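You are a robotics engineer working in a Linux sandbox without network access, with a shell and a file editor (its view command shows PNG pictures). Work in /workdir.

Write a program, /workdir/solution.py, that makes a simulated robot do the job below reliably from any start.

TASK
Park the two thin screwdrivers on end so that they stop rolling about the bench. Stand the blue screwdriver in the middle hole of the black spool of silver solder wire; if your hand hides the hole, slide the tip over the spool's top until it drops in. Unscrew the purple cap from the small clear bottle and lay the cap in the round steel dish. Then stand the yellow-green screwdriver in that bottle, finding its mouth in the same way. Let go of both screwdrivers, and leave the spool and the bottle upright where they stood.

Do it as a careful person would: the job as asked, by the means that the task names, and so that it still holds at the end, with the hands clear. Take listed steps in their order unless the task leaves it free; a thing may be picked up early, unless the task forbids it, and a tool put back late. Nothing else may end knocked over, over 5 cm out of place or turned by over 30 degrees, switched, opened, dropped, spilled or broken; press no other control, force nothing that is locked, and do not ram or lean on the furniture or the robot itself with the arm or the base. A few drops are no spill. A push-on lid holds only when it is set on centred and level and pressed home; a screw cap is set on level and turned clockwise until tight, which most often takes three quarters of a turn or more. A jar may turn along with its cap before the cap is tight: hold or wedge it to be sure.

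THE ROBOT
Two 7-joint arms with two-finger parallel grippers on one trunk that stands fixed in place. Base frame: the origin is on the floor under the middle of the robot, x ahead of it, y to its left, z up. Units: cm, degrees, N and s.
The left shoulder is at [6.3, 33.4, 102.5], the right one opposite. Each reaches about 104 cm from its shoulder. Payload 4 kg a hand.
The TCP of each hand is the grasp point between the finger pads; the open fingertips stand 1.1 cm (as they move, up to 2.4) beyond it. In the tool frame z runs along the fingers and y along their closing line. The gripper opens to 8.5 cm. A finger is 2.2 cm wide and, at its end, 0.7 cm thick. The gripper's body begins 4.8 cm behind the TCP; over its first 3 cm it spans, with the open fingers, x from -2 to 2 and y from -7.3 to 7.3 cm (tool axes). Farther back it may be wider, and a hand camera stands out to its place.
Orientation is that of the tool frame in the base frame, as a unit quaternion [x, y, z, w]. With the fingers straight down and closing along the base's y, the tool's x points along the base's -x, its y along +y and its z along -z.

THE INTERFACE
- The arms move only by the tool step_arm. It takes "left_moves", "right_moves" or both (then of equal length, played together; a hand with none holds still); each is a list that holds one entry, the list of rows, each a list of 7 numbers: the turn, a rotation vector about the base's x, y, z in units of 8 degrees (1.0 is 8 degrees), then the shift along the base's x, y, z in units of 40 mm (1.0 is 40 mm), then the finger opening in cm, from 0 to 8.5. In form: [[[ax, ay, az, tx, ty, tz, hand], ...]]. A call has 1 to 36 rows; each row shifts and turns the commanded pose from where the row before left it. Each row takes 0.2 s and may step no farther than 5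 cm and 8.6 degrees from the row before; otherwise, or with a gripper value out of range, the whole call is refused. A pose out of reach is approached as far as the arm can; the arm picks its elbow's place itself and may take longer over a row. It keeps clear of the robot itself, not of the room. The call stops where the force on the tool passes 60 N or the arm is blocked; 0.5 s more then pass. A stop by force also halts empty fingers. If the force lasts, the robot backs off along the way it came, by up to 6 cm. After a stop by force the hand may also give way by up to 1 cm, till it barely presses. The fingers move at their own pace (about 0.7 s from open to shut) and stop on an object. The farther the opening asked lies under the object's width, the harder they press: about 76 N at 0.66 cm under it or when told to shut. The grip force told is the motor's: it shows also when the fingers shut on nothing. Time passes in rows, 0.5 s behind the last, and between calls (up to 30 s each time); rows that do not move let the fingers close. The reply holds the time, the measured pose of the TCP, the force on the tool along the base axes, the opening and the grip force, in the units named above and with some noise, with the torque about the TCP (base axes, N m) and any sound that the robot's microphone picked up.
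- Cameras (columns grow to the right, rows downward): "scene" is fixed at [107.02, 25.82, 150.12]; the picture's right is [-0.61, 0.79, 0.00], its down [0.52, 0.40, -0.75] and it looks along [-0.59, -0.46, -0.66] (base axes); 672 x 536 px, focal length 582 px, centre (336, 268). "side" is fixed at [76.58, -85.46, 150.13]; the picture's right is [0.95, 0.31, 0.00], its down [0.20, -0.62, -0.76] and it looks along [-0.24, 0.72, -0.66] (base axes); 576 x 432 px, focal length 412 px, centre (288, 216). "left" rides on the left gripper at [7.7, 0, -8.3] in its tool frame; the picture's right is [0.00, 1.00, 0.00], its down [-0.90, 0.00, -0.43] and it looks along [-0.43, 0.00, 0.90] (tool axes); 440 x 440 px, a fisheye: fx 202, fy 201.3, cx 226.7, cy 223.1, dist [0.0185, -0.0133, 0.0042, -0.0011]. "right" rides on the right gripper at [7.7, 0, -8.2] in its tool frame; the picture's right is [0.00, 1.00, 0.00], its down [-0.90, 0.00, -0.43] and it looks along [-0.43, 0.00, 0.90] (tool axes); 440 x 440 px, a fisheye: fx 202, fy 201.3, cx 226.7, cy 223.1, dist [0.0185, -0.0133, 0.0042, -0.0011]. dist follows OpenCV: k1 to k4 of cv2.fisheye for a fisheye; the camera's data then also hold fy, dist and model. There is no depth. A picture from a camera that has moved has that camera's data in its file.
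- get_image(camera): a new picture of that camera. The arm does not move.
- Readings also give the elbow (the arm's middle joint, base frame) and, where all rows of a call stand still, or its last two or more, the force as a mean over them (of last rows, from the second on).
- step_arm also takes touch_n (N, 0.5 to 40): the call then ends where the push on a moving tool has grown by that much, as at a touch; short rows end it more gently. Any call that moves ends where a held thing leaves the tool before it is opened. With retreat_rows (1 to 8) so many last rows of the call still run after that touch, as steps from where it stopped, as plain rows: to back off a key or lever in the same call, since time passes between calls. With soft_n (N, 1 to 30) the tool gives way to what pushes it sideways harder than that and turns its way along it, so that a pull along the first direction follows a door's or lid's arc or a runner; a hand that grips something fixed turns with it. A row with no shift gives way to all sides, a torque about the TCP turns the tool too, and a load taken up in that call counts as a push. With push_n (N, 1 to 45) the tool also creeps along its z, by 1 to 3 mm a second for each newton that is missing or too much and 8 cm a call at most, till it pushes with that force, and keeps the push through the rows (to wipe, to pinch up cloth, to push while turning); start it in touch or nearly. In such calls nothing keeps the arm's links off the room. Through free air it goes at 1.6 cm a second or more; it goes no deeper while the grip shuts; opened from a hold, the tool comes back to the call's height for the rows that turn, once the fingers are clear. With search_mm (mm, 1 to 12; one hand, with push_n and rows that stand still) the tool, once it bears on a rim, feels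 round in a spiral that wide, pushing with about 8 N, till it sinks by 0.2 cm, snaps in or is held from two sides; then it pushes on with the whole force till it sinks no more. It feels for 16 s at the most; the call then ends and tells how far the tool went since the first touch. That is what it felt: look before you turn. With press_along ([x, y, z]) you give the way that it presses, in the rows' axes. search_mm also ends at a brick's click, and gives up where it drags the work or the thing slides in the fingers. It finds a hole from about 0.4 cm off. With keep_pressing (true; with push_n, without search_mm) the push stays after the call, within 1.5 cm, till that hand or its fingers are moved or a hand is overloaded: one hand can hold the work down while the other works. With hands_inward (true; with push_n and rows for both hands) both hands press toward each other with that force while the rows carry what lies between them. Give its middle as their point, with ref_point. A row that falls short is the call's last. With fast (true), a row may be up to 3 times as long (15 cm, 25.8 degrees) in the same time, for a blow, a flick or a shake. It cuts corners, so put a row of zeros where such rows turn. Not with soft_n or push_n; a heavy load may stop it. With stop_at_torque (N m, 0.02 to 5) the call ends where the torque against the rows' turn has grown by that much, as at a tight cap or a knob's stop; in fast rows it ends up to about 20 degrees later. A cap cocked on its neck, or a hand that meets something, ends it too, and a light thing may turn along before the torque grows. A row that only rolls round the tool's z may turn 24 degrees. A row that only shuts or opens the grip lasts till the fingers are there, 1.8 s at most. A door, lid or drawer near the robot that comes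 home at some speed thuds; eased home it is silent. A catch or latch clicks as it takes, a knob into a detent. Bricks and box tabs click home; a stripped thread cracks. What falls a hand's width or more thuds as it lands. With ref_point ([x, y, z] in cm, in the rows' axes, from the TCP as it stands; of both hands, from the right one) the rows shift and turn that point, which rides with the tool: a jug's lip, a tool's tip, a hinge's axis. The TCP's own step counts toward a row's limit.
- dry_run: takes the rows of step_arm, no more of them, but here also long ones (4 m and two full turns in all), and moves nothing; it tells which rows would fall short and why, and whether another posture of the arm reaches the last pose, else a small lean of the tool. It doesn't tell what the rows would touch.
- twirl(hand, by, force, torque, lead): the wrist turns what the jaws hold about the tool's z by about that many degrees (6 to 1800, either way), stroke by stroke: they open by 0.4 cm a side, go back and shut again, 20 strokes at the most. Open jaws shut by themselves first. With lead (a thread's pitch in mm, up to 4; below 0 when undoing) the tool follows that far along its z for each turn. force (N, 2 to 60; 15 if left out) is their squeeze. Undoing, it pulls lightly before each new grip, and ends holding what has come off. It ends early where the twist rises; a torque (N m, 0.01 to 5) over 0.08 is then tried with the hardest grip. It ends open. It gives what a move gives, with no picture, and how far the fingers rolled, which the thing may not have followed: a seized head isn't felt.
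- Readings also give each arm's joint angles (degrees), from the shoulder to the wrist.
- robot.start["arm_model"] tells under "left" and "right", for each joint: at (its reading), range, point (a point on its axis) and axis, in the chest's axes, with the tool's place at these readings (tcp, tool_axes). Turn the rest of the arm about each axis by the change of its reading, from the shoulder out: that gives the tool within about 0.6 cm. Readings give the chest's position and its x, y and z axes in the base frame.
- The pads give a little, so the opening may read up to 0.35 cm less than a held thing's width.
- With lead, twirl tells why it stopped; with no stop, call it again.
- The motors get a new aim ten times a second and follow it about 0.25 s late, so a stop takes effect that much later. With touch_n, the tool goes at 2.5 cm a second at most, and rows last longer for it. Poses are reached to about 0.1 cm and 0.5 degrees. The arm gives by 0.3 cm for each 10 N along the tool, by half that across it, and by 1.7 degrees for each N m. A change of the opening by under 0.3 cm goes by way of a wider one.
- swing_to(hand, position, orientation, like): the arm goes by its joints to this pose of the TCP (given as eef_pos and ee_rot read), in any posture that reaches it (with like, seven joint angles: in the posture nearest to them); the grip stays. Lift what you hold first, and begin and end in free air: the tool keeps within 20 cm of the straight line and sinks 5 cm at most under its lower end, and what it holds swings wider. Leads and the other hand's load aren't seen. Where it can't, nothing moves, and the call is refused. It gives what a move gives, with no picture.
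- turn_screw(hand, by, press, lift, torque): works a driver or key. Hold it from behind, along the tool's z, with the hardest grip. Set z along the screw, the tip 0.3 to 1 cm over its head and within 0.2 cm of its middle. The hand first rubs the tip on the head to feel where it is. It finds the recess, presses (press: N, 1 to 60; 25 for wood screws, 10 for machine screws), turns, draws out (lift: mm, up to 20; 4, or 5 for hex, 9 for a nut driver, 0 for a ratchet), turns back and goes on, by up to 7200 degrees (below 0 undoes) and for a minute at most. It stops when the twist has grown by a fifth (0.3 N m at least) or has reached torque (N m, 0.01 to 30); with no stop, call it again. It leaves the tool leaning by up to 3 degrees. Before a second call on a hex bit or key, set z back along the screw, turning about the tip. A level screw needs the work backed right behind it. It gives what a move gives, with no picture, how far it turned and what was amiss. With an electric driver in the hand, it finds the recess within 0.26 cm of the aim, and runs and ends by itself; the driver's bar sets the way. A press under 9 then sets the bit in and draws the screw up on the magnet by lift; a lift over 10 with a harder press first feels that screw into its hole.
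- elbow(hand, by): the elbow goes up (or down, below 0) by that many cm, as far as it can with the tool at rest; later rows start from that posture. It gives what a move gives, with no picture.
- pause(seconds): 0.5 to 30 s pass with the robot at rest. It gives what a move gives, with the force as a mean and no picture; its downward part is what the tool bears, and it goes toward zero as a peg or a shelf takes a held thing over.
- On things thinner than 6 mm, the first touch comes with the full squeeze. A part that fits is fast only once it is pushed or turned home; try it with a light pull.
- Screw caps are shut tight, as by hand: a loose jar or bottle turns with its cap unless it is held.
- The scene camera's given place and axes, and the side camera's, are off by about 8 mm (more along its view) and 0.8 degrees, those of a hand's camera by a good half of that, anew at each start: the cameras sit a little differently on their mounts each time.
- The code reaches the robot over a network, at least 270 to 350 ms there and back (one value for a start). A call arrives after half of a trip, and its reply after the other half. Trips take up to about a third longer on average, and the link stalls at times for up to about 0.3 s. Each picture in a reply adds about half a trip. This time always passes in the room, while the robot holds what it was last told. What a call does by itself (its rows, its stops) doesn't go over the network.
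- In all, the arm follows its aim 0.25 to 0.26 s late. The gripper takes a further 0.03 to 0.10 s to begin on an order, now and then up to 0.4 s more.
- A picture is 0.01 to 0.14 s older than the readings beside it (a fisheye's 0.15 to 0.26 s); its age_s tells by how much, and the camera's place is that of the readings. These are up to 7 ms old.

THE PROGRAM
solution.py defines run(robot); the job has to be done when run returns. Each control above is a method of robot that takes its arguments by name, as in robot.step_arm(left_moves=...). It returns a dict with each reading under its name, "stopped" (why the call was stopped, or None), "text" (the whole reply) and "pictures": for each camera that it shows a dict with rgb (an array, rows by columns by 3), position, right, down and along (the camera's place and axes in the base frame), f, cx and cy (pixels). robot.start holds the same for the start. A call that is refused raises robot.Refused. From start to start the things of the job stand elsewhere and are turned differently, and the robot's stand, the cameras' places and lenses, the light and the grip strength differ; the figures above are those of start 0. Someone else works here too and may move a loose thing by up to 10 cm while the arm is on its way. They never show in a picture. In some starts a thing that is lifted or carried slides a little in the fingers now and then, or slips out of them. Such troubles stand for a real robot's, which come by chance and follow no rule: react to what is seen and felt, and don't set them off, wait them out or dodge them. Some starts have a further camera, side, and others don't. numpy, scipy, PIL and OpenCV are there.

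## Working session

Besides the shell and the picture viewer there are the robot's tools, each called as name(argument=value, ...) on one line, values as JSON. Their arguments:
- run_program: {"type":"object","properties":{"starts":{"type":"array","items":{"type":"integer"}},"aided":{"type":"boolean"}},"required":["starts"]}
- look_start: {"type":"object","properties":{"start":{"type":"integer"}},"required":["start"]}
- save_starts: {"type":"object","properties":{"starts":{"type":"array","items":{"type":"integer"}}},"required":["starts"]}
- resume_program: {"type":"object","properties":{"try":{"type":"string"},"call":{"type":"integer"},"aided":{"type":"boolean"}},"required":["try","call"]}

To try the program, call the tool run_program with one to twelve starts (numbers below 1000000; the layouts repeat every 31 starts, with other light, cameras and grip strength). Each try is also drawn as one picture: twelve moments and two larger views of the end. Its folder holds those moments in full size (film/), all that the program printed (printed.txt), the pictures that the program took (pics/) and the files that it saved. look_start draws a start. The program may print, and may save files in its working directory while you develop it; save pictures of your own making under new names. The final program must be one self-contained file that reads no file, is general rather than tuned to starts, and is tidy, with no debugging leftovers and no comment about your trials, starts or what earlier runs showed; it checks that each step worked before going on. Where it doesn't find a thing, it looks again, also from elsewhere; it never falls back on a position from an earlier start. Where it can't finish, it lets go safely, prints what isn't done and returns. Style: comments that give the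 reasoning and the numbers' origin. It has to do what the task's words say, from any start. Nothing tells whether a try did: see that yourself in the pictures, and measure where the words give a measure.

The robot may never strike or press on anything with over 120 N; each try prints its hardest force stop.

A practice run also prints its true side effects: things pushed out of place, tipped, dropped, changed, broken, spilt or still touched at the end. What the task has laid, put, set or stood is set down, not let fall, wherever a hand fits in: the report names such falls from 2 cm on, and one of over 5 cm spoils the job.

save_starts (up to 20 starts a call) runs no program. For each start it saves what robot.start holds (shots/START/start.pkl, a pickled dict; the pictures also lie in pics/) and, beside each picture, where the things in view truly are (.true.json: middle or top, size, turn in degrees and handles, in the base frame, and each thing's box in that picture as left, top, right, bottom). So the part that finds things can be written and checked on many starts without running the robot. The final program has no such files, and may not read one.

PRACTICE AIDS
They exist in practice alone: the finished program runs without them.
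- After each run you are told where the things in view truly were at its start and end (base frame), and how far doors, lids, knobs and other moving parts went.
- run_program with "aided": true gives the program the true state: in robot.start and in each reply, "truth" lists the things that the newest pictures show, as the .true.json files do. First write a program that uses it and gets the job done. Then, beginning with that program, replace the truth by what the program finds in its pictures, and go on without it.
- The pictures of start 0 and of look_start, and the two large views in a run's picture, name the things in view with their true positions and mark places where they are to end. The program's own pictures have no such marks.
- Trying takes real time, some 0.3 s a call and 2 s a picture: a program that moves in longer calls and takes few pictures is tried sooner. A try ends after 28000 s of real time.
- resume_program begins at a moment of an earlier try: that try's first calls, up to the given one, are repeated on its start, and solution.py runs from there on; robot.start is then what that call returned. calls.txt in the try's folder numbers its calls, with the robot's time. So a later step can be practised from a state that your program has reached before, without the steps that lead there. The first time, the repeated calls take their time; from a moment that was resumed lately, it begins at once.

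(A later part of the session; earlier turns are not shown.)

```bash
cd /workdir && cat src/50_plan.py
```

```text
# --------------------------------------------------------------------------------------------- planning
# Each planner lists many candidate poses, drops those out of reach or too near to something, and
# ranks the rest. Scores are in arbitrary points; room to spare counts up to a comfortable amount.

PICK_GAP = 3.2       # leaves a good centimetre on either side of a handle
DRAG_GAP = 1.8       # in a tight spot: 0.4 cm on either side, twice the error of a close look
PICK_RISE = 5.0      # the hand takes its last look from this far over the grasp
TIP_LIFT = 0.08      # the fingertips' height over the bench as they close
HOVER = 2.5          # the tip's height over the hole while it is lined up; allows for a slide in the fingers
RETREAT = 5.0        # takes the fingertips 2 cm clear of a let-go screwdriver that leans their way
LET_GO_GAP = 4.5
ARM_GAP = 1.5        # room between the arms on top of that to things: the balls cover them only roughly
SCATTER = 18.0       # how far a slipped load may get: an upright screwdriver topples its length and rolls on
POOR_PLAN, GOOD_PLAN = 6.3, 7.0  # of the 11.5 points that a grasp and its standing pose can get together
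CHANCE = np.random.default_rng(0)


def ranked(scores):
    """The indices of the possible candidates, best first."""
    return np.argsort(-scores)[:np.isfinite(scores).sum()]


def merit(slack, clearance):
    """Points for room to spare; minus infinity where there is too little."""
    points = 1.0 * np.minimum(slack, 2.0) + 1.5 * np.minimum(clearance, 2.5)
    return np.where((slack > 0) & (clearance > 0.5), points, -np.inf)


def rate(arm, room, stations, other=None, fingers_on_bench=False):
    """The merit of candidates that each have to pass several stations, given as (poses, gap)."""
    slack = np.min([arm.slack(poses) for poses, _ in stations], 0)
    clearance = np.zeros_like(slack)
    live = np.flatnonzero(slack > 0)
    if len(live):
        bodies = [arm.balls(poses.pick(live), gap) for poses, gap in stations]
        gaps = [room.clearance(body, fingers_on_bench) for body in bodies]
        if other is not None:
            gaps += [ball_gap(body, other) - ARM_GAP for body in bodies]
        clearance[live] = np.min(gaps, 0)
    return merit(slack, clearance) - room.whim * CHANCE.random(len(slack))


Grasp = namedtuple("Grasp", "score hand pose rod")  # rod: the screwdriver in tool axes


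def slides_clear(room, driver, rod, goal):
    """Whether a lying screwdriver can be slid to another pose without pushing anything."""
    space = room.distance(np.linspace(rod_points(driver, rod), rod_points(driver, goal), 5)).min(-1)
    return space.min() > min(space[0] - 0.2, driver.radius + 0.2)


def grasps(hand, arm, room, driver, rod, grip_at, leans, skews=(0,), gap=PICK_GAP):
    """Ways to pinch a lying screwdriver, best first.

    The hand leans along the screwdriver, so that both fingertips come down to the bench. It may roll
    a little, too: up to 8 degrees the higher pad still reaches below the handle's middle.
    A skewed grasp turns the screwdriver into line as the fingers close.
    """
    lean, spin, roll, skew = combinations(leans, (0, 180), (0, -4, 4, -8, 8), skews)
    azimuth = heading(rod.axis) + skew
    r = leaning(azimuth, lean, spin, roll)
    along = rot_z(azimuth)[..., 0]
    # The pads meet the handle on a short line across their lowest corner; find the middle of that line.
    slant, rolled = np.radians(np.maximum(np.abs(lean), 0.01)), np.radians(np.abs(roll))
    depth = (driver.radius - TIP_LIFT - (driver.radius + FINGER_THICKNESS) * np.sin(rolled)) / np.cos(rolled)
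    behind = depth * np.tan(slant)
    ahead = np.minimum(depth / np.tan(slant), 2 * FINGER_HALF_WIDTH / np.cos(slant) - behind)
    toward = np.where(lean >= 0, 1.0, -1.0)
    middle, tilt = rod.butt + grip_at * rod.axis, tilt_of(rod)
    below = -(rot_z(azimuth) @ rot_x(roll))[..., 2]
    corner = below * depth[:, None] - along * (toward * (ahead - behind) / 2)[:, None]
    corner_in_tool = np.stack([-FINGER_HALF_WIDTH * toward * np.where(spin == 0, 1, -1), 0 * lean,
                               0 * lean + fingertip_reach(2 * driver.radius)], -1)
    poses = pose_with(tilt @ r, corner_in_tool, middle + corner @ tilt.T)
    stations = [(arm.drawn_in(poses.shifted(rise * UP)), gap) for rise in (PICK_RISE / 2, PICK_RISE)]
    score = rate(arm, room, [(poses, gap), (poses.shifted(1.5 * UP), gap)] + stations, None, True)
    score -= ((lean - 12) / 35) ** 2 + 0.35 * np.abs(roll) + 0.15 * np.abs(skew)
    axes = along @ tilt.T
    butts = middle - grip_at * axes
    return [Grasp(score[k], hand, poses.pick(k), rod_in_tool(poses.pick(k), Rod(butts[k], axes[k])))
            for k in ranked(score) if not skew[k] or slides_clear(room, driver, rod, Rod(butts[k], axes[k]))]


# The fingers point toward `azimuth`, and the screwdriver's butt leans by `tilt` in the direction `toward`.
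Stance = namedtuple("Stance", "score azimuth toward tilt")
Standing = namedtuple("Standing", "hover down rest away")
# In the spool's short hole the screwdriver comes to rest at 22 degrees. If it falls there from
# upright, the step of its handle may catch on the rim and lever the tip up. So it goes in leaning,
# with the tip ending near the far wall, and is tipped nearly all the way before it is let go.
SPOOL_TILT, SPOOL_TILT_ON = 12.0, 5.0
LEAN_WAYS = np.arange(0, 360, 30)


def finger_room(driver, pose, foot):
    """How far a hand with a screwdriver may sink till its fingers' corners are 0.35 cm over the holder."""
    corners = itertools.product((-FINGER_HALF_WIDTH, FINGER_HALF_WIDTH), (-1.2, 1.2), (fingertip_reach(1.0), 0.0))
    return pose.points(list(corners))[..., 2].min(-1) - foot[2] - HOLDER_HEIGHT[driver.holder] - 0.35


def passes_hole(driver, rod, foot):
    """Whether a screwdriver goes through its holder's hole, give or take the 0.6 cm that it may be seen off."""
    through = meet_height(rod.butt, rod.axis, foot[2] + HOLDER_HEIGHT[driver.holder]) - foot
    return norm(through[:2]) < HOLDER_BORE[driver.holder] + 0.6


def tip_height(driver, rod, foot):
    """The height of a screwdriver's tip over its holder's floor."""
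    return rod.butt[2] + driver.length * rod.axis[2] - foot[2] - HOLDER_FLOOR[driver.holder]


def standing_poses(driver, held, foot, stance):
    """The hand's stations: over the hole, down in it, at letting go, and drawn back."""
    holder, tip = driver.holder, held.butt + driver.length * held.axis
    forward = unit(UP - held.axis * held.axis[2])
    upright = rot_z(stance.azimuth) @ np.array([forward, np.cross(forward, held.axis), -held.axis])
    r = tipped(stance.toward, stance.tilt) @ upright
    way = r @ held.axis
    over, under = (meet_height(foot + HOLDER_HEIGHT[holder] * UP, way, foot[2] + height)
                   for height in (HOLDER_HEIGHT[holder] + HOVER, HOLDER_FLOOR[holder]))
    down = pose_with(r, tip, under)
    if holder == "spool":
        rest = pose_with(tipped(stance.toward, SPOOL_TILT_ON) @ r, tip, under)
    else:
        rest = down = down.shifted(way * np.minimum(finger_room(driver, down, foot), 0)[..., None])
    return Standing(pose_with(r, tip, over), down, rest, rest.backed(RETREAT))


def plan_standing(arm, room, driver, held, foot, start, favour):
    """Stances for lowering a held screwdriver into its holder, best first.

    `favour` holds points for each of the LEAN_WAYS in the spool. The bottle has room for a lean of
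    8 degrees, which may serve to raise or lower the wrist.
    """
    azimuths = np.arange(-180, 180, 10)
    if driver.holder == "spool":
        azimuth, toward, tilt = combinations(azimuths, LEAN_WAYS, [SPOOL_TILT])
        score = np.interp(toward, LEAN_WAYS, favour)
    else:
        azimuth, tilt = combinations(azimuths, (0, -4, 4, -8, 8))
        toward, score = azimuth, -0.3 * np.abs(tilt)
    hover, _, rest, away = standing_poses(driver, held, foot, Stance(0, azimuth, toward, tilt))
    score += rate(arm, room.without(driver.holder), [(hover, 1.0), (rest, LET_GO_GAP), (away, LET_GO_GAP)])
    score -= np.abs(arm.joints(hover) - arm.joints(start))[:, 4:].sum(-1) / 250
    return [Stance(score[k], azimuth[k], toward[k], tilt[k]) for k in ranked(score)]


def plan_upending(arm, room, bench, driver, held, start, hover):
    """Poses with a lifted screwdriver upright and its tip low over open bench, on the way to `hover`; best first.

    While it lies level it hangs by the very edge of the pads, so that is no time to take it up high.
    """
    x, y, turn = combinations(np.arange(-20, 21, 4), np.arange(-20, 21, 4), np.arange(-60, 61, 20))
    tips = at_height(start.p, room.bench + 3.0) + level_shifts(x, y)
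    poses = pose_with(rot_z(turn) @ hover.r, held.butt + driver.length * held.axis, tips)
    space, inset = room.distance(tips), bench.edge_distance(tips)
    detour = sum(np.abs(arm.joints(poses) - arm.joints(end)).sum(-1) for end in (start, hover))
    score = rate(arm, room, [(poses, 1.0)]) + 0.4 * np.minimum(space, 8.0) - 0.1 * np.hypot(x, y) - detour / 60
    score += 0.8 * np.minimum(inset, SCATTER)
    return [poses.pick(k) for k in ranked(np.where((space > 3.0) & (inset > 6.0), score, -np.inf))]


def plan_direct(arms, room, driver, rod, foot, favour):
    """The best grasp with which the screwdriver can be stood in its holder, or None.

    The fingers have to point toward the tip or straight down: when the screwdriver is upright the
    hand then lies level or above it, clear of the bench.
    """
    best = None
    for hand, arm in arms.items():
        for grasp in grasps(hand, arm, room, driver, rod, driver.grip_at, range(0, 51, 10))[:8]:
            stances = plan_standing(arm, room, driver, grasp.rod, foot, grasp.pose, favour)
            if stances and (best is None or grasp.score + stances[0].score > best.score):
                best = grasp._replace(score=grasp.score + stances[0].score)
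    return best


def plan_relay(arms, room, driver, rod, foot, favour, is_free):
    """A grasp and a pose to lay the screwdriver down at, such that it can be stood from there."""
    options = []
    for hand, arm in arms.items():
        # The nearer to the balance point, about 4.5 cm from the butt, the better it is held.
        found = [grasp._replace(score=grasp.score - 0.2 * abs(grip_at - 4.5))
                 for grip_at in (1.2, 2.2, 4.5, driver.colour_span[1] - 1.7)
                 for grasp in grasps(hand, arm, room, driver, rod, grip_at, range(-50, 51, 10), (0, -15, 15, -30, 30))]
        options += sorted(found, key=lambda grasp: -grasp.score)[:3]
    x, y, turn = combinations(np.arange(-24, 25, 4), np.arange(-32, 33, 4), np.arange(-180, 180, 20))
    middles = at_height(rod.butt + rod.axis * driver.length / 2 + level_shifts(x, y), room.bench + driver.radius)
    for grasp in sorted(options, key=lambda grasp: -grasp.score):
        arm = arms[grasp.hand]
        poses = pose_with(rot_z(turn) @ tilt_of(rod).T @ grasp.pose.r,
                          grasp.rod.butt + grasp.rod.axis * driver.length / 2, middles)
        line = poses.points(grasp.rod.butt + np.linspace(0, driver.length, 5)[:, None] * grasp.rod.axis)
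        axes = poses.r @ grasp.rod.axis
        space = room.distance(line).min(-1)
        # A quick test that some hand has an easy grasp there saves most of the full plans.
        usual = Pose(line[:, 1] + 2 * UP, leaning(heading(axes), 20, 180))
        easy = np.max([other.slack(usual) for other in arms.values()], 0)
        live = np.flatnonzero(is_free(line).all(-1) & (space > 3) & (easy > 1) & (arm.slack(poses) > 0))
        if not len(live):
            continue
        spots = poses.pick(live)
        score = rate(arm, room, [(spots, PICK_GAP), (spots.shifted(PICK_RISE * UP), PICK_GAP)], None, True)
        score += (0.4 * np.minimum(space, 9) - 0.08 * np.hypot(x, y) - np.abs(turn) / 120)[live]
        for k in ranked(score)[:12]:
            then = plan_direct(arms, room, driver, Rod(line[live[k], 0], axes[live[k]]), foot, favour)
            if then is not None and then.score > GOOD_PLAN:
                return grasp, spots.pick(k)
    return None


def plan_putting_by(arm, room, bench, start, load):
    """Poses that set a load on open bench near by, held as it is; best first."""
    x, y = combinations(np.arange(-20, 21, 4), np.arange(-20, 21, 4))
    height = (start.points(load[:, :3])[:, 2] - load[:, 3]).min() - bench.z
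    poses = joined([start] * len(x)).shifted(level_shifts(x, y) - height * UP)
    points = poses.points(load[:, :3])
    space = (np.minimum(room.distance(points), bench.edge_distance(points)) - load[:, 3]).min(-1)
    score = rate(arm, room, [(poses, CAP_GAP)], None, True) + np.minimum(space, 5.0) - 0.1 * np.hypot(x, y)
    return [poses.pick(k) for k in ranked(np.where(space > 1.0, score, -np.inf))]


def plan_drag(arms, room, bench, driver, rod):
    """A pinch at one of a screwdriver's ends, and the shift that draws it into the open by that end; or None.

    The pads should lie wholly on it, as the blade is too thin to be held; where room is short they jut out.
    """
    tight = room.squeezed()
    turn, length = combinations(np.arange(-60, 61, 20), (4, 7, 10))
    best_score, best = -np.inf, None
    for (hand, arm), ahead, inset in itertools.product(arms.items(), (-1, 1), (0.2, FINGER_HALF_WIDTH + 0.3)):
        ways = ahead * length[:, None] * (rot_z(turn) @ rod.axis)
        lines = rod_points(driver, rod) + ways[:, None]
        space = np.minimum(room.distance(lines), bench.edge_distance(lines) - 1.0).min(-1)
        # The dish's flaring wall is left out here, since that is what it may have to pass under.
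        clear = [slides_clear(room.without("dish"), driver, rod, Rod(rod.butt + way, rod.axis)) for way in ways]
        gain = np.where((space > 0.5) & clear, 2 * np.minimum(space, 4.0) - 0.1 * length + 4 * inset, -np.inf)
        grip_at = inset if ahead < 0 else driver.length - inset
        for grasp in grasps(hand, arm, tight, driver, rod, grip_at, range(-50, 51, 10), gap=DRAG_GAP)[:5]:
            starts = joined([grasp.pose] * len(ways))
            stations = [(starts.shifted(share * ways), DRAG_GAP) for share in (0.25, 0.5, 0.75, 1.0)]
            score = grasp.score + gain + rate(arm, tight, stations, None, True)
            if score.max() > best_score:
                best_score, best = score.max(), (grasp, ways[score.argmax()])
    return best


HOLD_GAP, CAP_GAP = 7.5, 5.4   # openings with which the fingers go round the bottle and the cap
FALLEN_GAP = 6.2               # and round the bottle when it lies on the bench
HOLD_BACK = 7.0                # the holding hand comes in and leaves along its fingers by this much
BOTTLE_IN_TOOL = (0, 0, 0.9)   # its axis lies between the pads' front halves
CAP_LET_GO = 4.6
CAP_RISE = 4.0
OVER_DISH = DISH_HEIGHT + 2.2
CAP_LEANS = [(0, 0), *itertools.product((10, 20, 30, 40, 50), (0, 180))]  # lean and spin of a hand on the cap
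Uncapping = namedtuple("Uncapping", "score holder hold turner lean spin first stroke")


def bottle_grip(foot, azimuth, lean, height, spin=0.0):
    return pose_with(leaning(azimuth, lean, spin), BOTTLE_IN_TOOL, foot + np.multiply.outer(height, UP))


def plan_righting(arms, room, fallen, foot):
    """A grasp of the fallen bottle, and the pose that stands it at `foot` or as near as there is room; or None.

    The fingers point a little toward its base, so that the hand ends up clear of the bench. They take it
    0.5 cm less deep than usual, so that they may roll round it by 16 degrees without meeting the bench.
    """
    leans, spins, rolls = combinations((10, 20, 30, 40), (0, 180), (0, -8, 8, -16, 16))
    axes = leaning(heading(-fallen.axis), leans, spins, rolls)
    grips = pose_with(axes, BOTTLE_IN_TOOL, fallen.butt + 6.0 * fallen.axis).backed(0.5)
    spots = foot + np.vstack([away * CIRCLE for away in range(5)])
    spot = spots[np.minimum(room.distance(spots), BOTTLE_RADIUS + 0.8).argmax()]
    best_score, best = -np.inf, None
    for hand, arm in arms.items():
        stations = [(grips, FALLEN_GAP), (arm.drawn_in(grips.shifted(PICK_RISE * UP)), FALLEN_GAP)]
        scores = rate(arm, room, stations, None, True) - 0.1 * np.abs(rolls)
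        for k in ranked(scores):
            grip = grips.pick(k)
            stands = bottle_grip(spot, np.arange(-180.0, 180.0, 10.0), 90 - leans[k], 6.0, 180 - spins[k]).backed(0.5)
            score = scores[k] + rate(arm, room, [(stands, HOLD_GAP), (stands.shifted(PICK_RISE * UP), HOLD_GAP)])
            score -= np.abs(arm.joints(stands) - arm.joints(grip))[:, 4:].sum(-1) / 100
            if score.max() > best_score:
                grasp = Grasp(scores[k], hand, grip, rod_in_tool(grip, fallen))
                best_score, best = score.max(), (grasp, stands.pick(score.argmax()))
    return best


def cap_in_tool(lean):
    """The middle of the gripped cap in tool axes; the pads' lowest corner ends 0.25 cm over its edge."""
    lean = np.radians(lean)
    inset = (CAP_HEIGHT / 2 - 0.25 - FINGER_HALF_WIDTH * np.sin(lean)) / np.cos(lean)
    # A leaning pad meets the cap on the upright line through its lowest corner, shifted toward the middle.
    aside = 0.55 * np.sin(lean)
    return aside * np.cos(lean), fingertip_reach(2 * CAP_RADIUS) - inset - aside * np.sin(lean)


def cap_grip(middle, azimuth, lean, spin):
    x, z = cap_in_tool(lean)
    return pose_with(leaning(azimuth, lean, spin), [x if spin else -x, 0, z], middle)


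def plan_dish(arm, room, grip, cap, dish, other=None):
    """Where in the dish, and turned how, to lay a cap held with the pose `grip`: (score, pose), best first.

    `cap` is the cap's middle in tool axes. The poses are for the cap resting at the bench's height.
    """
    turn, x, y = combinations(np.arange(-180, 180, 15), (0, -1.5, 1.5), (0, -1.5, 1.5))
    spots = at_height(dish, room.bench + CAP_HEIGHT / 2) + level_shifts(x, y)
    poses = pose_with(rot_z(turn) @ grip.r, cap, spots)
    stations = [(poses.shifted(rise * UP), CAP_LET_GO) for rise in (0.2, OVER_DISH)]
    score = rate(arm, room, stations, other, True) - 0.5 * np.hypot(x, y)
    score -= np.abs(arm.joints(poses) - arm.joints(grip))[:, 4:].sum(-1) / 250
    return [(score[k], poses.pick(k)) for k in ranked(score)]


def plan_cap_pick(arms, room, foot, dish):
    """The best grasp of a loose cap with which it can be laid in the dish, or None."""
    best = None
    middle = foot + CAP_HEIGHT / 2 * UP
    for (hand, arm), (lean, spin) in itertools.product(arms.items(), CAP_LEANS):
        grips = cap_grip(middle, np.arange(-180.0, 180.0, 15.0), lean, spin)
        stations = [(grips, CAP_GAP), (arm.drawn_in(grips.shifted(PICK_RISE * UP)), CAP_GAP)]
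        scores = rate(arm, room, stations, None, True) - (lean / 25) ** 2 - np.abs(arm.joints(grips)[:, 6]) / 250
        for k in ranked(scores)[:1]:
            grip = grips.pick(k)
            for score, _ in plan_dish(arm, room, grip, (middle - grip.p) @ grip.r, dish)[:1]:
                if best is None or scores[k] + score > best.score:
                    best = Grasp(scores[k] + score, hand, grip, None)
    return best


def longest_stroke(points, joints, most):
    """The best run of neighbouring candidates that a wrist passes without a jump: (score, first, steps)."""
    best = (-np.inf, 0, 0)
    smooth = np.abs(np.roll(joints, -1, 0) - joints).max(-1) < 40
    worst = points
    for steps in range(1, most + 1):
        worst = np.where(np.roll(smooth, 1 - steps), np.minimum(worst, np.roll(points, -steps)), -np.inf)
        if steps >= 3:
            best = max(best, (worst.max() + 2.0 * np.log(steps), int(worst.argmax()), steps))
    return best


def plan_uncapping(arms, room, foot, dish):
    """Ways to unscrew the cap, best first. `room` is without the bottle.

    One hand holds the body from the side, nearly level so that its camera stays clear of the other.
    That one grips the cap from above. Where it can't reach straight down it leans, and its wrist then
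    goes round the bottle's axis in each stroke.
    """
    plans = []
    azimuths = np.arange(-180.0, 180.0, 10.0)
    cap = foot + (CAP_TOP - CAP_HEIGHT / 2) * UP
    for holder in HANDS:
        arm, turner = arms[holder], arms[OTHER[holder]]
        azimuth, lean, height = combinations(azimuths, (70, 78, 86), (5.5, 6.6))
        holds = bottle_grip(foot, azimuth, lean, height)
        hold_score = rate(arm, room, [(holds.backed(back), HOLD_GAP) for back in (0, HOLD_BACK / 2, HOLD_BACK)])
        live = np.flatnonzero(hold_score > hold_score.max() - 2.5 - 2 * room.whim)
        for cap_lean, spin in CAP_LEANS:
            grips = cap_grip(cap, azimuths, cap_lean, spin)
            alone = rate(turner, room, [(grips, CAP_GAP), (grips.shifted(2.5 * UP), CAP_GAP)])
            if not len(live) or not np.isfinite(alone).any():
                continue
            grip = grips.pick(alone.argmax())
            to_dish = plan_dish(turner, room, grip, (cap - grip.p) @ grip.r, dish)
            body, joints = turner.balls(grips, CAP_GAP), turner.joints(grips)
            for k in live if to_dish else []:
                apart = ball_gap(body, arm.balls(holds.pick(k), 2 * BOTTLE_RADIUS))
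                score, first, steps = longest_stroke(alone + merit(2.0, apart - 0.5), joints, 12)
                score += hold_score[k] + 0.3 * to_dish[0][0] - (cap_lean / 25) ** 2
                if np.isfinite(score):
                    plans.append(Uncapping(score, holder, (azimuth[k], lean[k], height[k]), OTHER[holder],
                                           cap_lean, spin, azimuths[first], 10.0 * steps))
    return sorted(plans, key=lambda plan: -plan.score)


def plan_lean(arms, room):
    """Points, from zero down, for each way that the blue screwdriver may lean in the spool.

    It should leave room for the hands on the bottle, and for picking up the other screwdriver.
    """
    things, favour = room.things, []
    for toward in LEAN_WAYS:
        axis = -tipped(toward, 22.0) @ UP
        rod = Rod(things["spool"] - SPOOL_HOLE * level(toward) - BLUE.length * axis, axis)
        plans = plan_uncapping(arms, Room(room.bench, {**things, BLUE: rod}).without("bottle"),
                               things["bottle"], things["dish"])
        favour.append(max([0.0] + [plan.score for plan in plans[:1]])
                      + 0.25 * min(norm((rod.butt - things[GREEN].butt)[:2]), 14))
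    return np.array(favour) - max(favour)


def plan_look(arm, room, start, targets, others, across=None):
    """Poses from which an open hand's camera sees all `targets` from near by, best first.

    `others` lists the other arm's balls, as it stands and as it is going to stand.
    `across` is a level line to look along, if it matters.
    From 35 degrees up, the known height of a thing tells its distance to 0.2 cm.
    """
    bearing, rise, distance = combinations(np.arange(0, 360, 20), (25, 35, 45, 55), (22, 28, 35, 45))
    sight = (rot_z(bearing) @ rot_y(rise))[..., 0]
    eyes = np.mean(targets, 0) - sight * distance[:, None]
    rays = np.concatenate([np.linspace(target, eyes, 13, axis=1)[:, 3:] for target in targets], 1)
    open_view = np.minimum(room.distance(rays).min(-1), ball_gap((rays, np.zeros(rays.shape[1])), others[0]))
    view_score = np.minimum(open_view, 2.0) - 0.15 * distance - 0.08 * np.abs(rise - 42)
    if across is not None:
        view_score += 8 * np.minimum(np.abs(sight @ across), 0.6)
    axes = leaning(*combinations(np.arange(0, 360, 20), (10, 35, 55, 75), np.arange(0, 360, 90)))
    # The fingers fill the picture's lower third, so aim for 14 degrees over its middle.
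    centred = sight @ (axes @ (CAMERA_AXES_IN_TOOL @ [0, -0.24, 0.97])).T
    i, j = np.nonzero((centred > np.cos(np.radians(18))) & (open_view > 0.5)[:, None])
    poses = pose_with(axes[j], CAMERA_IN_TOOL, eyes[i])
    score = view_score[i] + 20 * centred[i, j] - np.abs(arm.joints(poses) - arm.joints(start)).sum(-1) / 200
    live = ranked(np.where(arm.slack(poses) > 0, score, -np.inf))[:600]
    poses = poses.pick(live)
    # Nothing is gained by looking from a tight spot: keep 4 cm more from the things and the other arm.
    centres, radii = pooled(others)
    score = score[live] + rate(arm, room, [(poses, OPEN)], (centres, radii + 4.0))
    score += merit(2.0, room.clearance(arm.balls(poses, OPEN)) - 4.0)
    return [poses.pick(k) for k in ranked(score)]


def straight(start, goal, count):
    share = np.linspace(0, 1, count + 1)[:, None]
    return Pose(start.p + share * (goal.p - start.p), turned(share * turn_between(start.r, goal.r)) @ start.r)


def crossings(arm, start, goal):
    """Ways between two poses: straight, and with the wrist's joints turning evenly.

    The latter never meets a joint's end, where the shortest turn may.
    """
    q0, q1 = arm.joints(start), arm.joints(goal)
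    count = int(max(3, norm(goal.p - start.p) / 2.0, np.abs(q1 - q0).max() / 5))
    line = straight(start, goal, count)
    share = np.linspace(0, 1, count + 1)[:, None]
    wrist = arm.wrist(start) + share * (arm.wrist(goal) - arm.wrist(start))
    r = arm.tool_axes(wrist, (q0 + share * (q1 - q0))[:, 4:])
    return line, Pose(line.p, r), Pose(wrist + arm.hand * r[..., 2], r)


def keeps_clear(clearance, wanted):
    """Whether a path has the wanted clearance; near its ends it may be as tight as they are."""
    index = np.arange(len(clearance))
    ramps = [np.maximum(end + 0.25 * steps - 0.8, min(end, 0.6) - 0.2)
             for end, steps in ((clearance[0], index), (clearance[-1], index[::-1]))]
    return clearance[-1] > 0.3 and (clearance >= np.minimum(np.minimum(*ramps), wanted)).all()


# The room that a path leaves to things and to the other arm, and the share of full speed on it.
Margins = namedtuple("Margins", "things arm speed")
ROOMY, TIGHT = Margins(2.5, 4.5, 1.0), Margins(1.0, 2.5, 0.4)


def inboard(bench, point, depth):
    """The level shift that takes a point at least `depth` inside the bench's edge."""
    way = CIRCLE[bench.edge_distance(point + 10.0 * CIRCLE).argmax()]
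    return way * max(depth - bench.edge_distance(point), 0.0)


def routes(arm, start, goal, cruise, load, bench, headroom):
    """Paths that go up to the height `cruise`, across, and down. With a load, some keep away from the edge."""
    ends = [end.shifted(max(cruise - end.p[2], 0) * UP) for end in (start, goal)]
    pairs = [ends]
    for depth in () if load is None else (0.6 * SCATTER, SCATTER):
        shifts = [inboard(bench, end.point(load[:, :3].mean(0)), depth) for end in ends]
        if np.any(shifts):
            pairs.append([end.shifted(shift) for end, shift in zip(ends, shifts)])
    for lifted, lowering in pairs:
        for across in crossings(arm, arm.drawn_in(lifted), arm.drawn_in(lowering)):
            if load is not None:  # the hand rises as the load's low end swings down
                lowest = (across.points(load[:, :3])[..., 2] - load[:, 3]).min(-1, keepdims=True)
                across = across.shifted(np.maximum(bench.z + headroom - lowest, 0) * UP)
            yield paced(joined([start, arm.drawn_in(across), goal]), 2.0, 5.0)


def slip_cost(bench, path, load):
    """What a slip on this path would cost, in cm of detour: more from high up, most near the bench's edge."""
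    points = path.points(load[:, :3])
    heights = points[..., 2] - bench.z
    scatter = np.minimum(heights.max(-1) + 4.0, SCATTER)  # even from low down it rolls a little
    beyond = np.maximum(scatter - bench.edge_distance(points.mean(-2)), 0)
    return 2 * heights.mean() + 0.2 * (beyond ** 2).sum()


def plan_paths(arm, room, start, goal, then, gap, load, others, bench, margins):
    """Clear paths from one pose to another, cheapest first.

    The poses in `then` are to follow, and must be clear of the other arm as well.
    """
    paths = []
    onward = paced(joined([goal, goal, *then]), 3.0, 15.0)
    for rise in (0, 3, 6, 10, 14, 19, 25, 32):
        for path in routes(arm, start, goal, min(start.p[2], goal.p[2]) + rise, load, bench, margins.things + 0.2):
            slack, steps = arm.slack(path), np.abs(np.diff(arm.joints(path), axis=0))
            if slack.min() < min(slack[0], slack[-1], 0) - 0.3 or steps.max() > 40:
                continue
            whole, count = joined([path, onward]), len(slack)
            body = arm.balls(whole, gap, load)
            apart = ball_gap(body, others)
            if (apart[count:].min() > 0.5 and keeps_clear(apart[:count], margins.arm)
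                    and keeps_clear(room.clearance(body)[:count], margins.things)):
                cost = norm(np.diff(path.p, axis=0)).sum() + 0.1 * steps.sum()
                paths.append((cost if load is None else cost + slip_cost(bench, path, load), path))
        if len(paths) >= (4 if load is None else 12):
            break
    return [path for _, path in sorted(paths, key=lambda entry: entry[0])]
```

```bash
cd /workdir && cat src/60_body.py; sed -n 1,250p src/70_job.py
```

```text
# ------------------------------------------------------------------------------------- moving the robot

MOST_ROWS = 36
DONE, MET, CUT = range(3)  # how a move can end


class Body:
    """The robot's controls, with poses in place of rows."""

    def __init__(self, robot):
        self.robot = robot
        self.state = robot.start
        chest = np.array(robot.start["chest position"], float)
        self.arms = {hand: Arm(robot.start["arm_model"][hand], chest) for hand in HANDS}
        # Rows count from the commanded pose, which the robot does not report; it is tracked here.
        self.aim = {hand: self.pose(hand) for hand in HANDS}
        self.opening = {hand: OPEN for hand in HANDS}
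        self.load = {hand: None for hand in HANDS}  # what a hand carries, as balls in tool axes
        self.fixed_cameras = [name for name in robot.start["pictures"] if name not in HANDS]
        self.camera_errors = {}

    # ---- readings

    def reading(self, hand, name):
        return np.array(self.state[f"{hand}_{name}"], float)

    def pose(self, hand):
        return Pose(self.reading(hand, "eef_pos"), Rotation.from_quat(self.reading(hand, "ee_rot")).as_matrix())

    def gap(self, hand):
        return float(np.clip(self.reading(hand, "finger_gap"), 0, OPEN))

    def is_at(self, hand, goal, tolerance=1.0):
        now = self.pose(hand)
        return norm(goal.p - now.p) < tolerance and norm(turn_between(now.r, goal.r)) < 4 * tolerance

    def balls(self, hand, pose=None):
        """The arm's balls as it stands, or with its hand at a pose close by."""
        pose = self.pose(hand) if pose is None else pose
        return self.arms[hand].balls(pose, self.gap(hand), elbow=self.reading(hand, "elbow"))

    def balls_with_load(self, hand):
        return self.arms[hand].balls(self.pose(hand), self.gap(hand), self.load[hand], self.reading(hand, "elbow"))

    def view(self, camera):
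        picture = self.ask("get_image", camera=camera)["pictures"][camera]
        return View(camera, picture, self.camera_errors, self.gap(camera) if camera in HANDS else OPEN,
                    pooled([self.balls(hand) for hand in HANDS if hand != camera]))

    def force(self, hand):
        """The force on the tool as a mean over a second, good to 0.3 N."""
        self.wait(1.0)
        return self.reading(hand, "mean force")

    def check_loads(self):
        """Even the thinnest handle keeps the fingers 0.45 cm apart."""
        for hand in HANDS:
            if self.load[hand] is not None and self.gap(hand) < 0.25:
                self.load[hand] = None
                raise Setback(f"the {hand} hand has lost what it held")

    # ---- short moves

    def ask(self, control, **arguments):
        try:
            return getattr(self.robot, control)(**arguments)
        except self.robot.Refused as refusal:
            raise Setback(f"{control} was refused: {refusal}") from None

    def moves(self, hand, path):
        """A path as the rows of a call; they count turns in units of 8 degrees and shifts in units of 4 cm."""
        rows = np.column_stack([turn_between(path.r[:-1], path.r[1:]) / 8, np.diff(path.p, axis=0) / 4,
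                                np.full(len(path.p) - 1, self.opening[hand])])
        return {f"{hand}_moves": [rows.tolist()]}

    def wait(self, seconds):
        self.state = self.ask("pause", seconds=seconds)
        self.check_loads()

    def settle(self):
        """Let the hands come to rest. They end within 0.2 cm of their aim, unless its track was lost."""
        self.wait(0.5)
        for hand in HANDS:
            if not self.is_at(hand, self.aim[hand], 0.3):
                self.aim[hand] = self.pose(hand)

    def play(self, hand, path, **options):
        """Run a path with a row for each of its steps. Returns DONE, MET (something) or CUT (short otherwise)."""
        for leg in legs(path, MOST_ROWS):
            self.state = self.ask("step_arm", **self.moves(hand, leg), **options)
            stopped = self.state["stopped"]
            if stopped or any("out of reach" in key for key in self.state):
                # The commanded pose now lies on the path, as far along as the tool got.
                self.aim[hand] = nearest_on(leg, self.pose(hand))
                self.settle()
                return MET if stopped and "left the tool" not in stopped else CUT
            self.aim[hand] = leg.pick(-1)
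            self.check_loads()
        return DONE

    def follow(self, hand, path, step=3.0, turn=7.5, touch=None):
        """Move along a path or straight to a pose, by `step` cm and `turn` degrees a row at most.

        With `touch` (N) the move ends where something is met, and tells whether it was.
        """
        path = paced(joined([self.aim[hand], path]), step, turn)
        met = self.play(hand, path, **({} if touch is None else {"touch_n": touch})) == MET
        if not (met and touch) and not self.is_at(hand, path.pick(-1)):
            self.settle()
            raise Setback(f"the {hand} hand did not get to its pose")
        return met

    def shift(self, hand, by, step=1.0, touch=None):
        return self.follow(hand, self.arms[hand].drawn_in(self.aim[hand].shifted(by)), step, touch=touch)

    def creep(self, hand, goal):
        """Move slowly among the things, ready to stop at a push well over the 0.6 N of noise."""
        start = self.aim[hand]
        if self.follow(hand, goal, 0.5, touch=4.0):
            self.follow(hand, start, 0.7)
            raise Setback(f"the {hand} hand met something on its way")

    def grip(self, hand, opening):
        """Set the opening and wait for the fingers; returns the gap they end at."""
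        opening = min(opening, OPEN)
        if opening > self.gap(hand):
            self.load[hand] = None
        if opening != self.opening[hand]:
            self.opening[hand] = opening
            self.play(hand, joined([self.aim[hand]] * 2))
        return self.gap(hand)

    # ---- long moves

    def can_follow(self, hand, poses):
        """Ask the controller whether the hand can go on through these poses."""
        return "short" not in self.ask("dry_run", **self.moves(hand, joined([self.aim[hand], *poses])))["text"]

    def raise_elbow(self, hand):
        """Sideways moves swing the elbow out; bring it back to the top, where the plans count on it."""
        stray = self.arms[hand].elbow(self.aim[hand]) - self.reading(hand, "elbow")
        if norm(stray) > 5.0:
            self.state = self.ask("elbow", hand=hand, by=float(np.clip(stray[2] + 2.0, 2.0, 40.0)))

    def travel(self, hand, goal, room, bench=None, then=(), margins=ROOMY):
        """Go by a clear path to a pose from which the poses in `then` can follow. Tells whether it did."""
        paths = plan_paths(self.arms[hand], room, self.aim[hand], goal, then, self.gap(hand), self.load[hand],
                           self.balls_with_load(OTHER[hand]), bench, margins)
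        if not paths:
            return False
        pace = margins.speed * np.array([3.5, 8.0] if self.load[hand] is None else [2.0, 6.0])
        for leg in legs(paths[0], 10):  # on 10 steps of 2 cm the elbow strays by 8 cm at most
            outcome = self.play(hand, paced(leg, *pace))
            if outcome == MET:
                raise Bump(f"the {hand} hand was stopped on its way")
            self.raise_elbow(hand)
            if outcome == CUT and self.play(hand, paced(joined([self.aim[hand], leg.pick(-1)]), *pace)) != DONE:
                return False
        return not then or self.can_follow(hand, then)

    def is_twisted(self, hand):
        """Whether the wrist has flipped over into the other posture with the same pose."""
        return np.abs(self.reading(hand, "joint angles") - self.arms[hand].joints(self.pose(hand))).max() > 70

    def swing(self, hand, goal):
        """Go to a pose in free air by the joints, ending with the elbow up. Tells whether it went."""
        try:
            self.state = self.ask("swing_to", hand=hand, position=goal.p.tolist(),
                                  orientation=Rotation.from_matrix(goal.r).as_quat().tolist(),
                                  like=self.arms[hand].joints(goal).tolist())
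        except Setback:
            return False
        self.aim[hand] = goal
        self.settle()
        return self.is_at(hand, goal)

    def park_pose(self, hand):
        """High in front of the shoulder, with the camera on this half of the bench and no joint near an end."""
        arm = self.arms[hand]
        return Pose(arm.shoulder + [53, -3 * arm.side, 4], leaning(-10 * arm.side, 30))

    def aside_pose(self, hand):
        """Drawn back and swung outward, to leave the whole bench to the other arm."""
        arm = self.arms[hand]
        return Pose(arm.shoulder + [40, 26 * arm.side, 12], leaning(10 * arm.side, 30))

    def survey_poses(self, hand, z):
        """Poses at height z that show the bench to the camera from three very different sides."""
        arm = self.arms[hand]
        return [arm.drawn_in(Pose(at_height(arm.shoulder + [x, y * arm.side, 0], z),
                                  leaning(azimuth * arm.side, lean, spin * arm.side)))
                for x, y, azimuth, lean, spin in ((58, -20, -55, 40, 0), (56, -8, 0, 0, -150), (58, 0, 50, 45, 0))]


# --------------------------------------------------------------------------- keeping track of the bench

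TALL = CAP_TOP + 2.0  # a hand that stays this high over the bench passes over everything on it
MOVED = 1.5           # a thing seen this far off has moved; even a half hidden one is found to 0.5 cm


class Scene:
    """Where the things are and what state they are in, and the moves that it takes to see that."""

    def __init__(self, body):
        self.body = body
        self.bench = None
        self.things = {}
        self.standing = set()  # the screwdrivers last seen standing in their holders
        self.capped = True
        self.left_places = {}  # where each thing was when it last seemed to move
        self.busy = set()      # hands that must stay where they are
        self.whim = 0.0

    def room(self, *without):
        return Room(self.bench.z, self.things, self.whim).without(*without)

    def get_ready(self):
        """Bring the arms into a known posture, calibrate the cameras and chart the bench."""
        body = self.body
        # The hand that is farther out goes first, which makes room for the other; each gets two tries.
        for hand in sorted(HANDS, key=lambda hand: -body.arms[hand].side * body.pose(hand).p[1]) * 2:
            if not body.is_at(hand, body.park_pose(hand)) or body.is_twisted(hand):
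                body.swing(hand, body.park_pose(hand))
        views = [body.view(camera) for camera in (*HANDS, *body.fixed_cameras)]
        z = rough_height(views)
        above_all = Room(z + CAP_TOP, {})
        for hand in HANDS:
            for pose in body.survey_poses(hand, z + 22):
                if body.travel(hand, pose, above_all):
                    body.settle()
                    views.append(body.view(hand))
            body.travel(hand, body.park_pose(hand), above_all)
        z, disagreement = calibrate(views, body.camera_errors, z)
        if disagreement > 0.15:
            raise Setback("the cameras do not agree on the bench")
        self.bench = Bench([view.read_colours(z) for view in views], z)

    def look(self, *hands):
        self.body.settle()
        return [self.body.view(camera).read_colours(self.bench.z) for camera in (*hands, *self.body.fixed_cameras)]

    def find(self, name, views, near=None):
        """Look for a thing in each state that it can be in: (score, place, whether standing or capped)."""
        if name == "bottle":
            capped, opened = (find_round(kind, views, self.bench, near) for kind in ("capped bottle", "open bottle"))
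            # From one side, a loose cap passes for one on a bottle that stands nearer to the camera.
            if capped[0] > max(opened[0], 0) and (self.capped or norm(capped[1] - self.things[name]) < MOVED):
                return (*capped, True)
            return (*opened, False)
        if name == "fallen bottle":
            return (*find_fallen(views, self.bench, self.things["bottle"] if near is None else near), False)
        if not isinstance(name, Driver):
            return (*find_round(name, views, self.bench, near), False)
        if name.holder in self.things and not (name.holder == "bottle" and self.capped):
            # In one view a standing screwdriver passes for a lying one, so standing is tested first.
            score, rod = find_standing(name, views, self.things[name.holder])
            was_lying = name in self.things and name not in self.standing
            if score > (CLEARLY if was_lying else FOUND):
                return score, rod, True
        return (*find_lying(name, views, self.bench, self.room(name), near), False)

    def record(self, name, place, state):
        self.things[name] = place
        if name == "bottle":
            self.capped = state
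        elif state:
            self.standing.add(name)
        else:
            self.standing.discard(name)

    def recognise(self, name, views, sure=FOUND, anywhere=False):
        """Find a thing near its last place, or `anywhere`, and record it. Tells whether it was found.

        A score of `sure` will do where it is expected: at its last place, or a screwdriver in its holder.
        """
        last = middle_of(name, self.things[name]) if name in self.things else None
        score, place, state = self.find(name, views, None if anywhere else last)
        if score < sure:
            return False
        unmoved = last is not None and norm(middle_of(name, place) - last) < MOVED
        if unmoved or (state and isinstance(name, Driver)) or self.is_credible(name, score, place, views):
            self.record(name, place, state)
            return True
        return False

    def is_credible(self, name, score, place, views):
        """Whether to believe in a thing at an unexpected place: it shows clearly, or two cameras agree on it.

        The open bottle always needs two, since to one camera any purple ring in the clutter passes for it.
        """
        kind = name if name != "bottle" else "capped bottle" if self.capped else "open bottle"
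        if score > CLEARLY and kind != "open bottle":
            return True
        return (score > FOUND and kind in ROUND_THINGS
                and sum(contrast([view], ROUND_THINGS[kind][0], place[None])[0] > FOUND for view in views) >= 2)

    def locate(self, name, views):
        """Find a thing in these views, or failing that from close by, or from all round the bench."""
        def shows_in(views, sure):
            return any(self.recognise(name, views, sure, anywhere) for anywhere in (False, True))

        if shows_in(views, CLEARLY):
            return
        for place in (self.things.get(name), self.find(name, views)[1]):
            if place is not None and shows_in(self.close_look(middle_of(name, place)), FOUND):
                return
        for hand in HANDS:
            for pose in self.body.survey_poses(hand, self.bench.z + 22) + [self.body.aside_pose(hand)]:
                if self.go(hand, pose) and shows_in(self.look(hand), CLEARLY):
                    return
        self.standing.discard(name)
        raise Missing(f"the {label(name)} is nowhere to be seen")

    def close_look(self, target):
        for hand in sorted(HANDS, key=lambda hand: norm(self.body.arms[hand].shoulder - target)):
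            if self.watch(hand, [target]):
                break
        return self.look(*HANDS)

    def watch(self, hand, targets, coming=(), across=None):
        """Bring a free hand's camera to bear on points, clear of the poses that the other hand has `coming`."""
        body, other = self.body, OTHER[hand]
        body.grip(hand, OPEN)
        others = [body.balls(other, pose) for pose in (None, *coming)]
        poses = plan_look(body.arms[hand], self.room(), body.pose(hand), targets, others, across)
        return any(body.travel(hand, pose, self.room()) for pose in poses[:24:3])

    def refresh(self, views, target):
        """Measure the `target` anew and check that nothing was moved, which would spoil the present plan."""
        for name, old in list(self.things.items()):
            last = middle_of(name, old)
            if name != target and (name == "cap" or name in self.standing):
                continue  # what is in the dish or a holder only moves along with that
            if name != target and norm(self.left_places.get(name, np.inf) - last) < MOVED:
                continue  # it seemed to have left this place once before: the hands hide too much of it
            score, place, state = self.find(name, views, last)
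            if name == target and score < FOUND:
                raise Setback(f"the {label(name)} is not where it was")
            if name == target or self.is_credible(name, score, place, views):
                swivelled = name == target and isinstance(old, Rod) and angle_between(place.axis, old.axis) > 12
                if swivelled or norm(middle_of(name, place) - last) > MOVED:
                    self.left_places[name] = last
                    self.record(name, place, state)
                    raise Setback(f"the {label(name)} has moved")
                if name == target:
                    self.things[name] = place

    def go(self, hand, goal, then=()):
        """Travel to a pose: if need be after the other arm has made way, by the park pose, or by a tight path."""
        body, other = self.body, OTHER[hand]

        def travel(margins):
            return body.travel(hand, goal, self.room(), self.bench, then, margins)

        detours = []
        if other not in self.busy and not body.is_at(other, body.aside_pose(other)):
            detours += [(other, body.park_pose(other)), (other, body.aside_pose(other))]
        detours.append((hand, body.park_pose(hand)))
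        if travel(ROOMY):
            return True
        for mover, pose in detours:
            # These poses lie beyond the bench's edge, so they are for empty hands only.
            if body.load[mover] is None and not body.is_at(mover, pose) and not body.is_at(hand, goal):
                if body.travel(mover, pose, self.room()) and travel(ROOMY):
                    return True
        return travel(TIGHT)

    def approach(self, hand, goal, then, target):
        """Go to a pose close to a thing, with a look before dipping among the things and one on arrival."""
        arm = self.body.arms[hand]
        above = arm.drawn_in(goal.shifted(max(self.bench.z + TALL + 3.0 - goal.p[2], 0) * UP))
        if above.p[2] > goal.p[2] + 2 and self.go(hand, above, [goal, *then]):
            self.refresh(self.look(*HANDS), None)
        if not self.go(hand, goal, then):
            return False
        self.refresh(self.look(*HANDS), target)
        return True

    def park(self):
        """Lift both hands clear, the higher one first; it may have to make way for the other once more."""
        body = self.body
        for hand in sorted(HANDS, key=lambda hand: -body.pose(hand).p[2]) * 2:
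            if not body.is_at(hand, body.park_pose(hand)):
                self.go(hand, body.park_pose(hand))
        for hand in HANDS:
            if not body.is_at(hand, body.park_pose(hand)) or body.is_twisted(hand):
                body.shift(hand, max(self.bench.z + TALL + 8 - body.pose(hand).p[2], 1) * UP, touch=6.0)
                if not body.swing(hand, body.park_pose(hand)):
                    raise Setback(f"the {hand} hand finds no way back")
            body.grip(hand, OPEN)

    def survey(self):
        """With the hands clear, find all things afresh."""
        self.park()
        views = self.look(*HANDS)
        self.things.pop("fallen bottle", None)
        self.locate("spool", views)
        self.locate("dish", views)
        try:
            self.locate("bottle", views)
        except Missing:
            if "bottle" not in self.things:
                raise
            # It is so light that a falling screwdriver can knock it over.
            self.locate("fallen bottle", self.close_look(self.things["bottle"]))
        if self.capped:
            self.things.pop("cap", None)
        else:
            self.locate("cap", views)
        self.locate(BLUE, views)
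        self.locate(GREEN, views)


def label(name):
    return name.name if isinstance(name, Driver) else name


def middle_of(name, place):
    """The point to look at for a thing."""
    if isinstance(name, Driver):
        return place.butt + np.mean(name.colour_span) * place.axis
    if name == "fallen bottle":
        return place.butt + BOTTLE_HEIGHT / 2 * place.axis
    return place + {"spool": SPOOL_HEIGHT, "bottle": COLLAR_HEIGHT, "dish": DISH_HEIGHT, "cap": CAP_HEIGHT}[name] * UP


# ---------------------------------------------------------------------------------------------- the job

THREAD_LEAD = 0.45  # how far the cap rises in one turn


class Job:
    """The steps of the job. Each leaves both hands empty, whether it works or raises a Setback."""

    def __init__(self, robot):
        self.body = Body(robot)
        self.scene = Scene(self.body)
        self.cap_laid = False

    # ---- taking and putting down

    def reach_for(self, name, grasp, gap):
```

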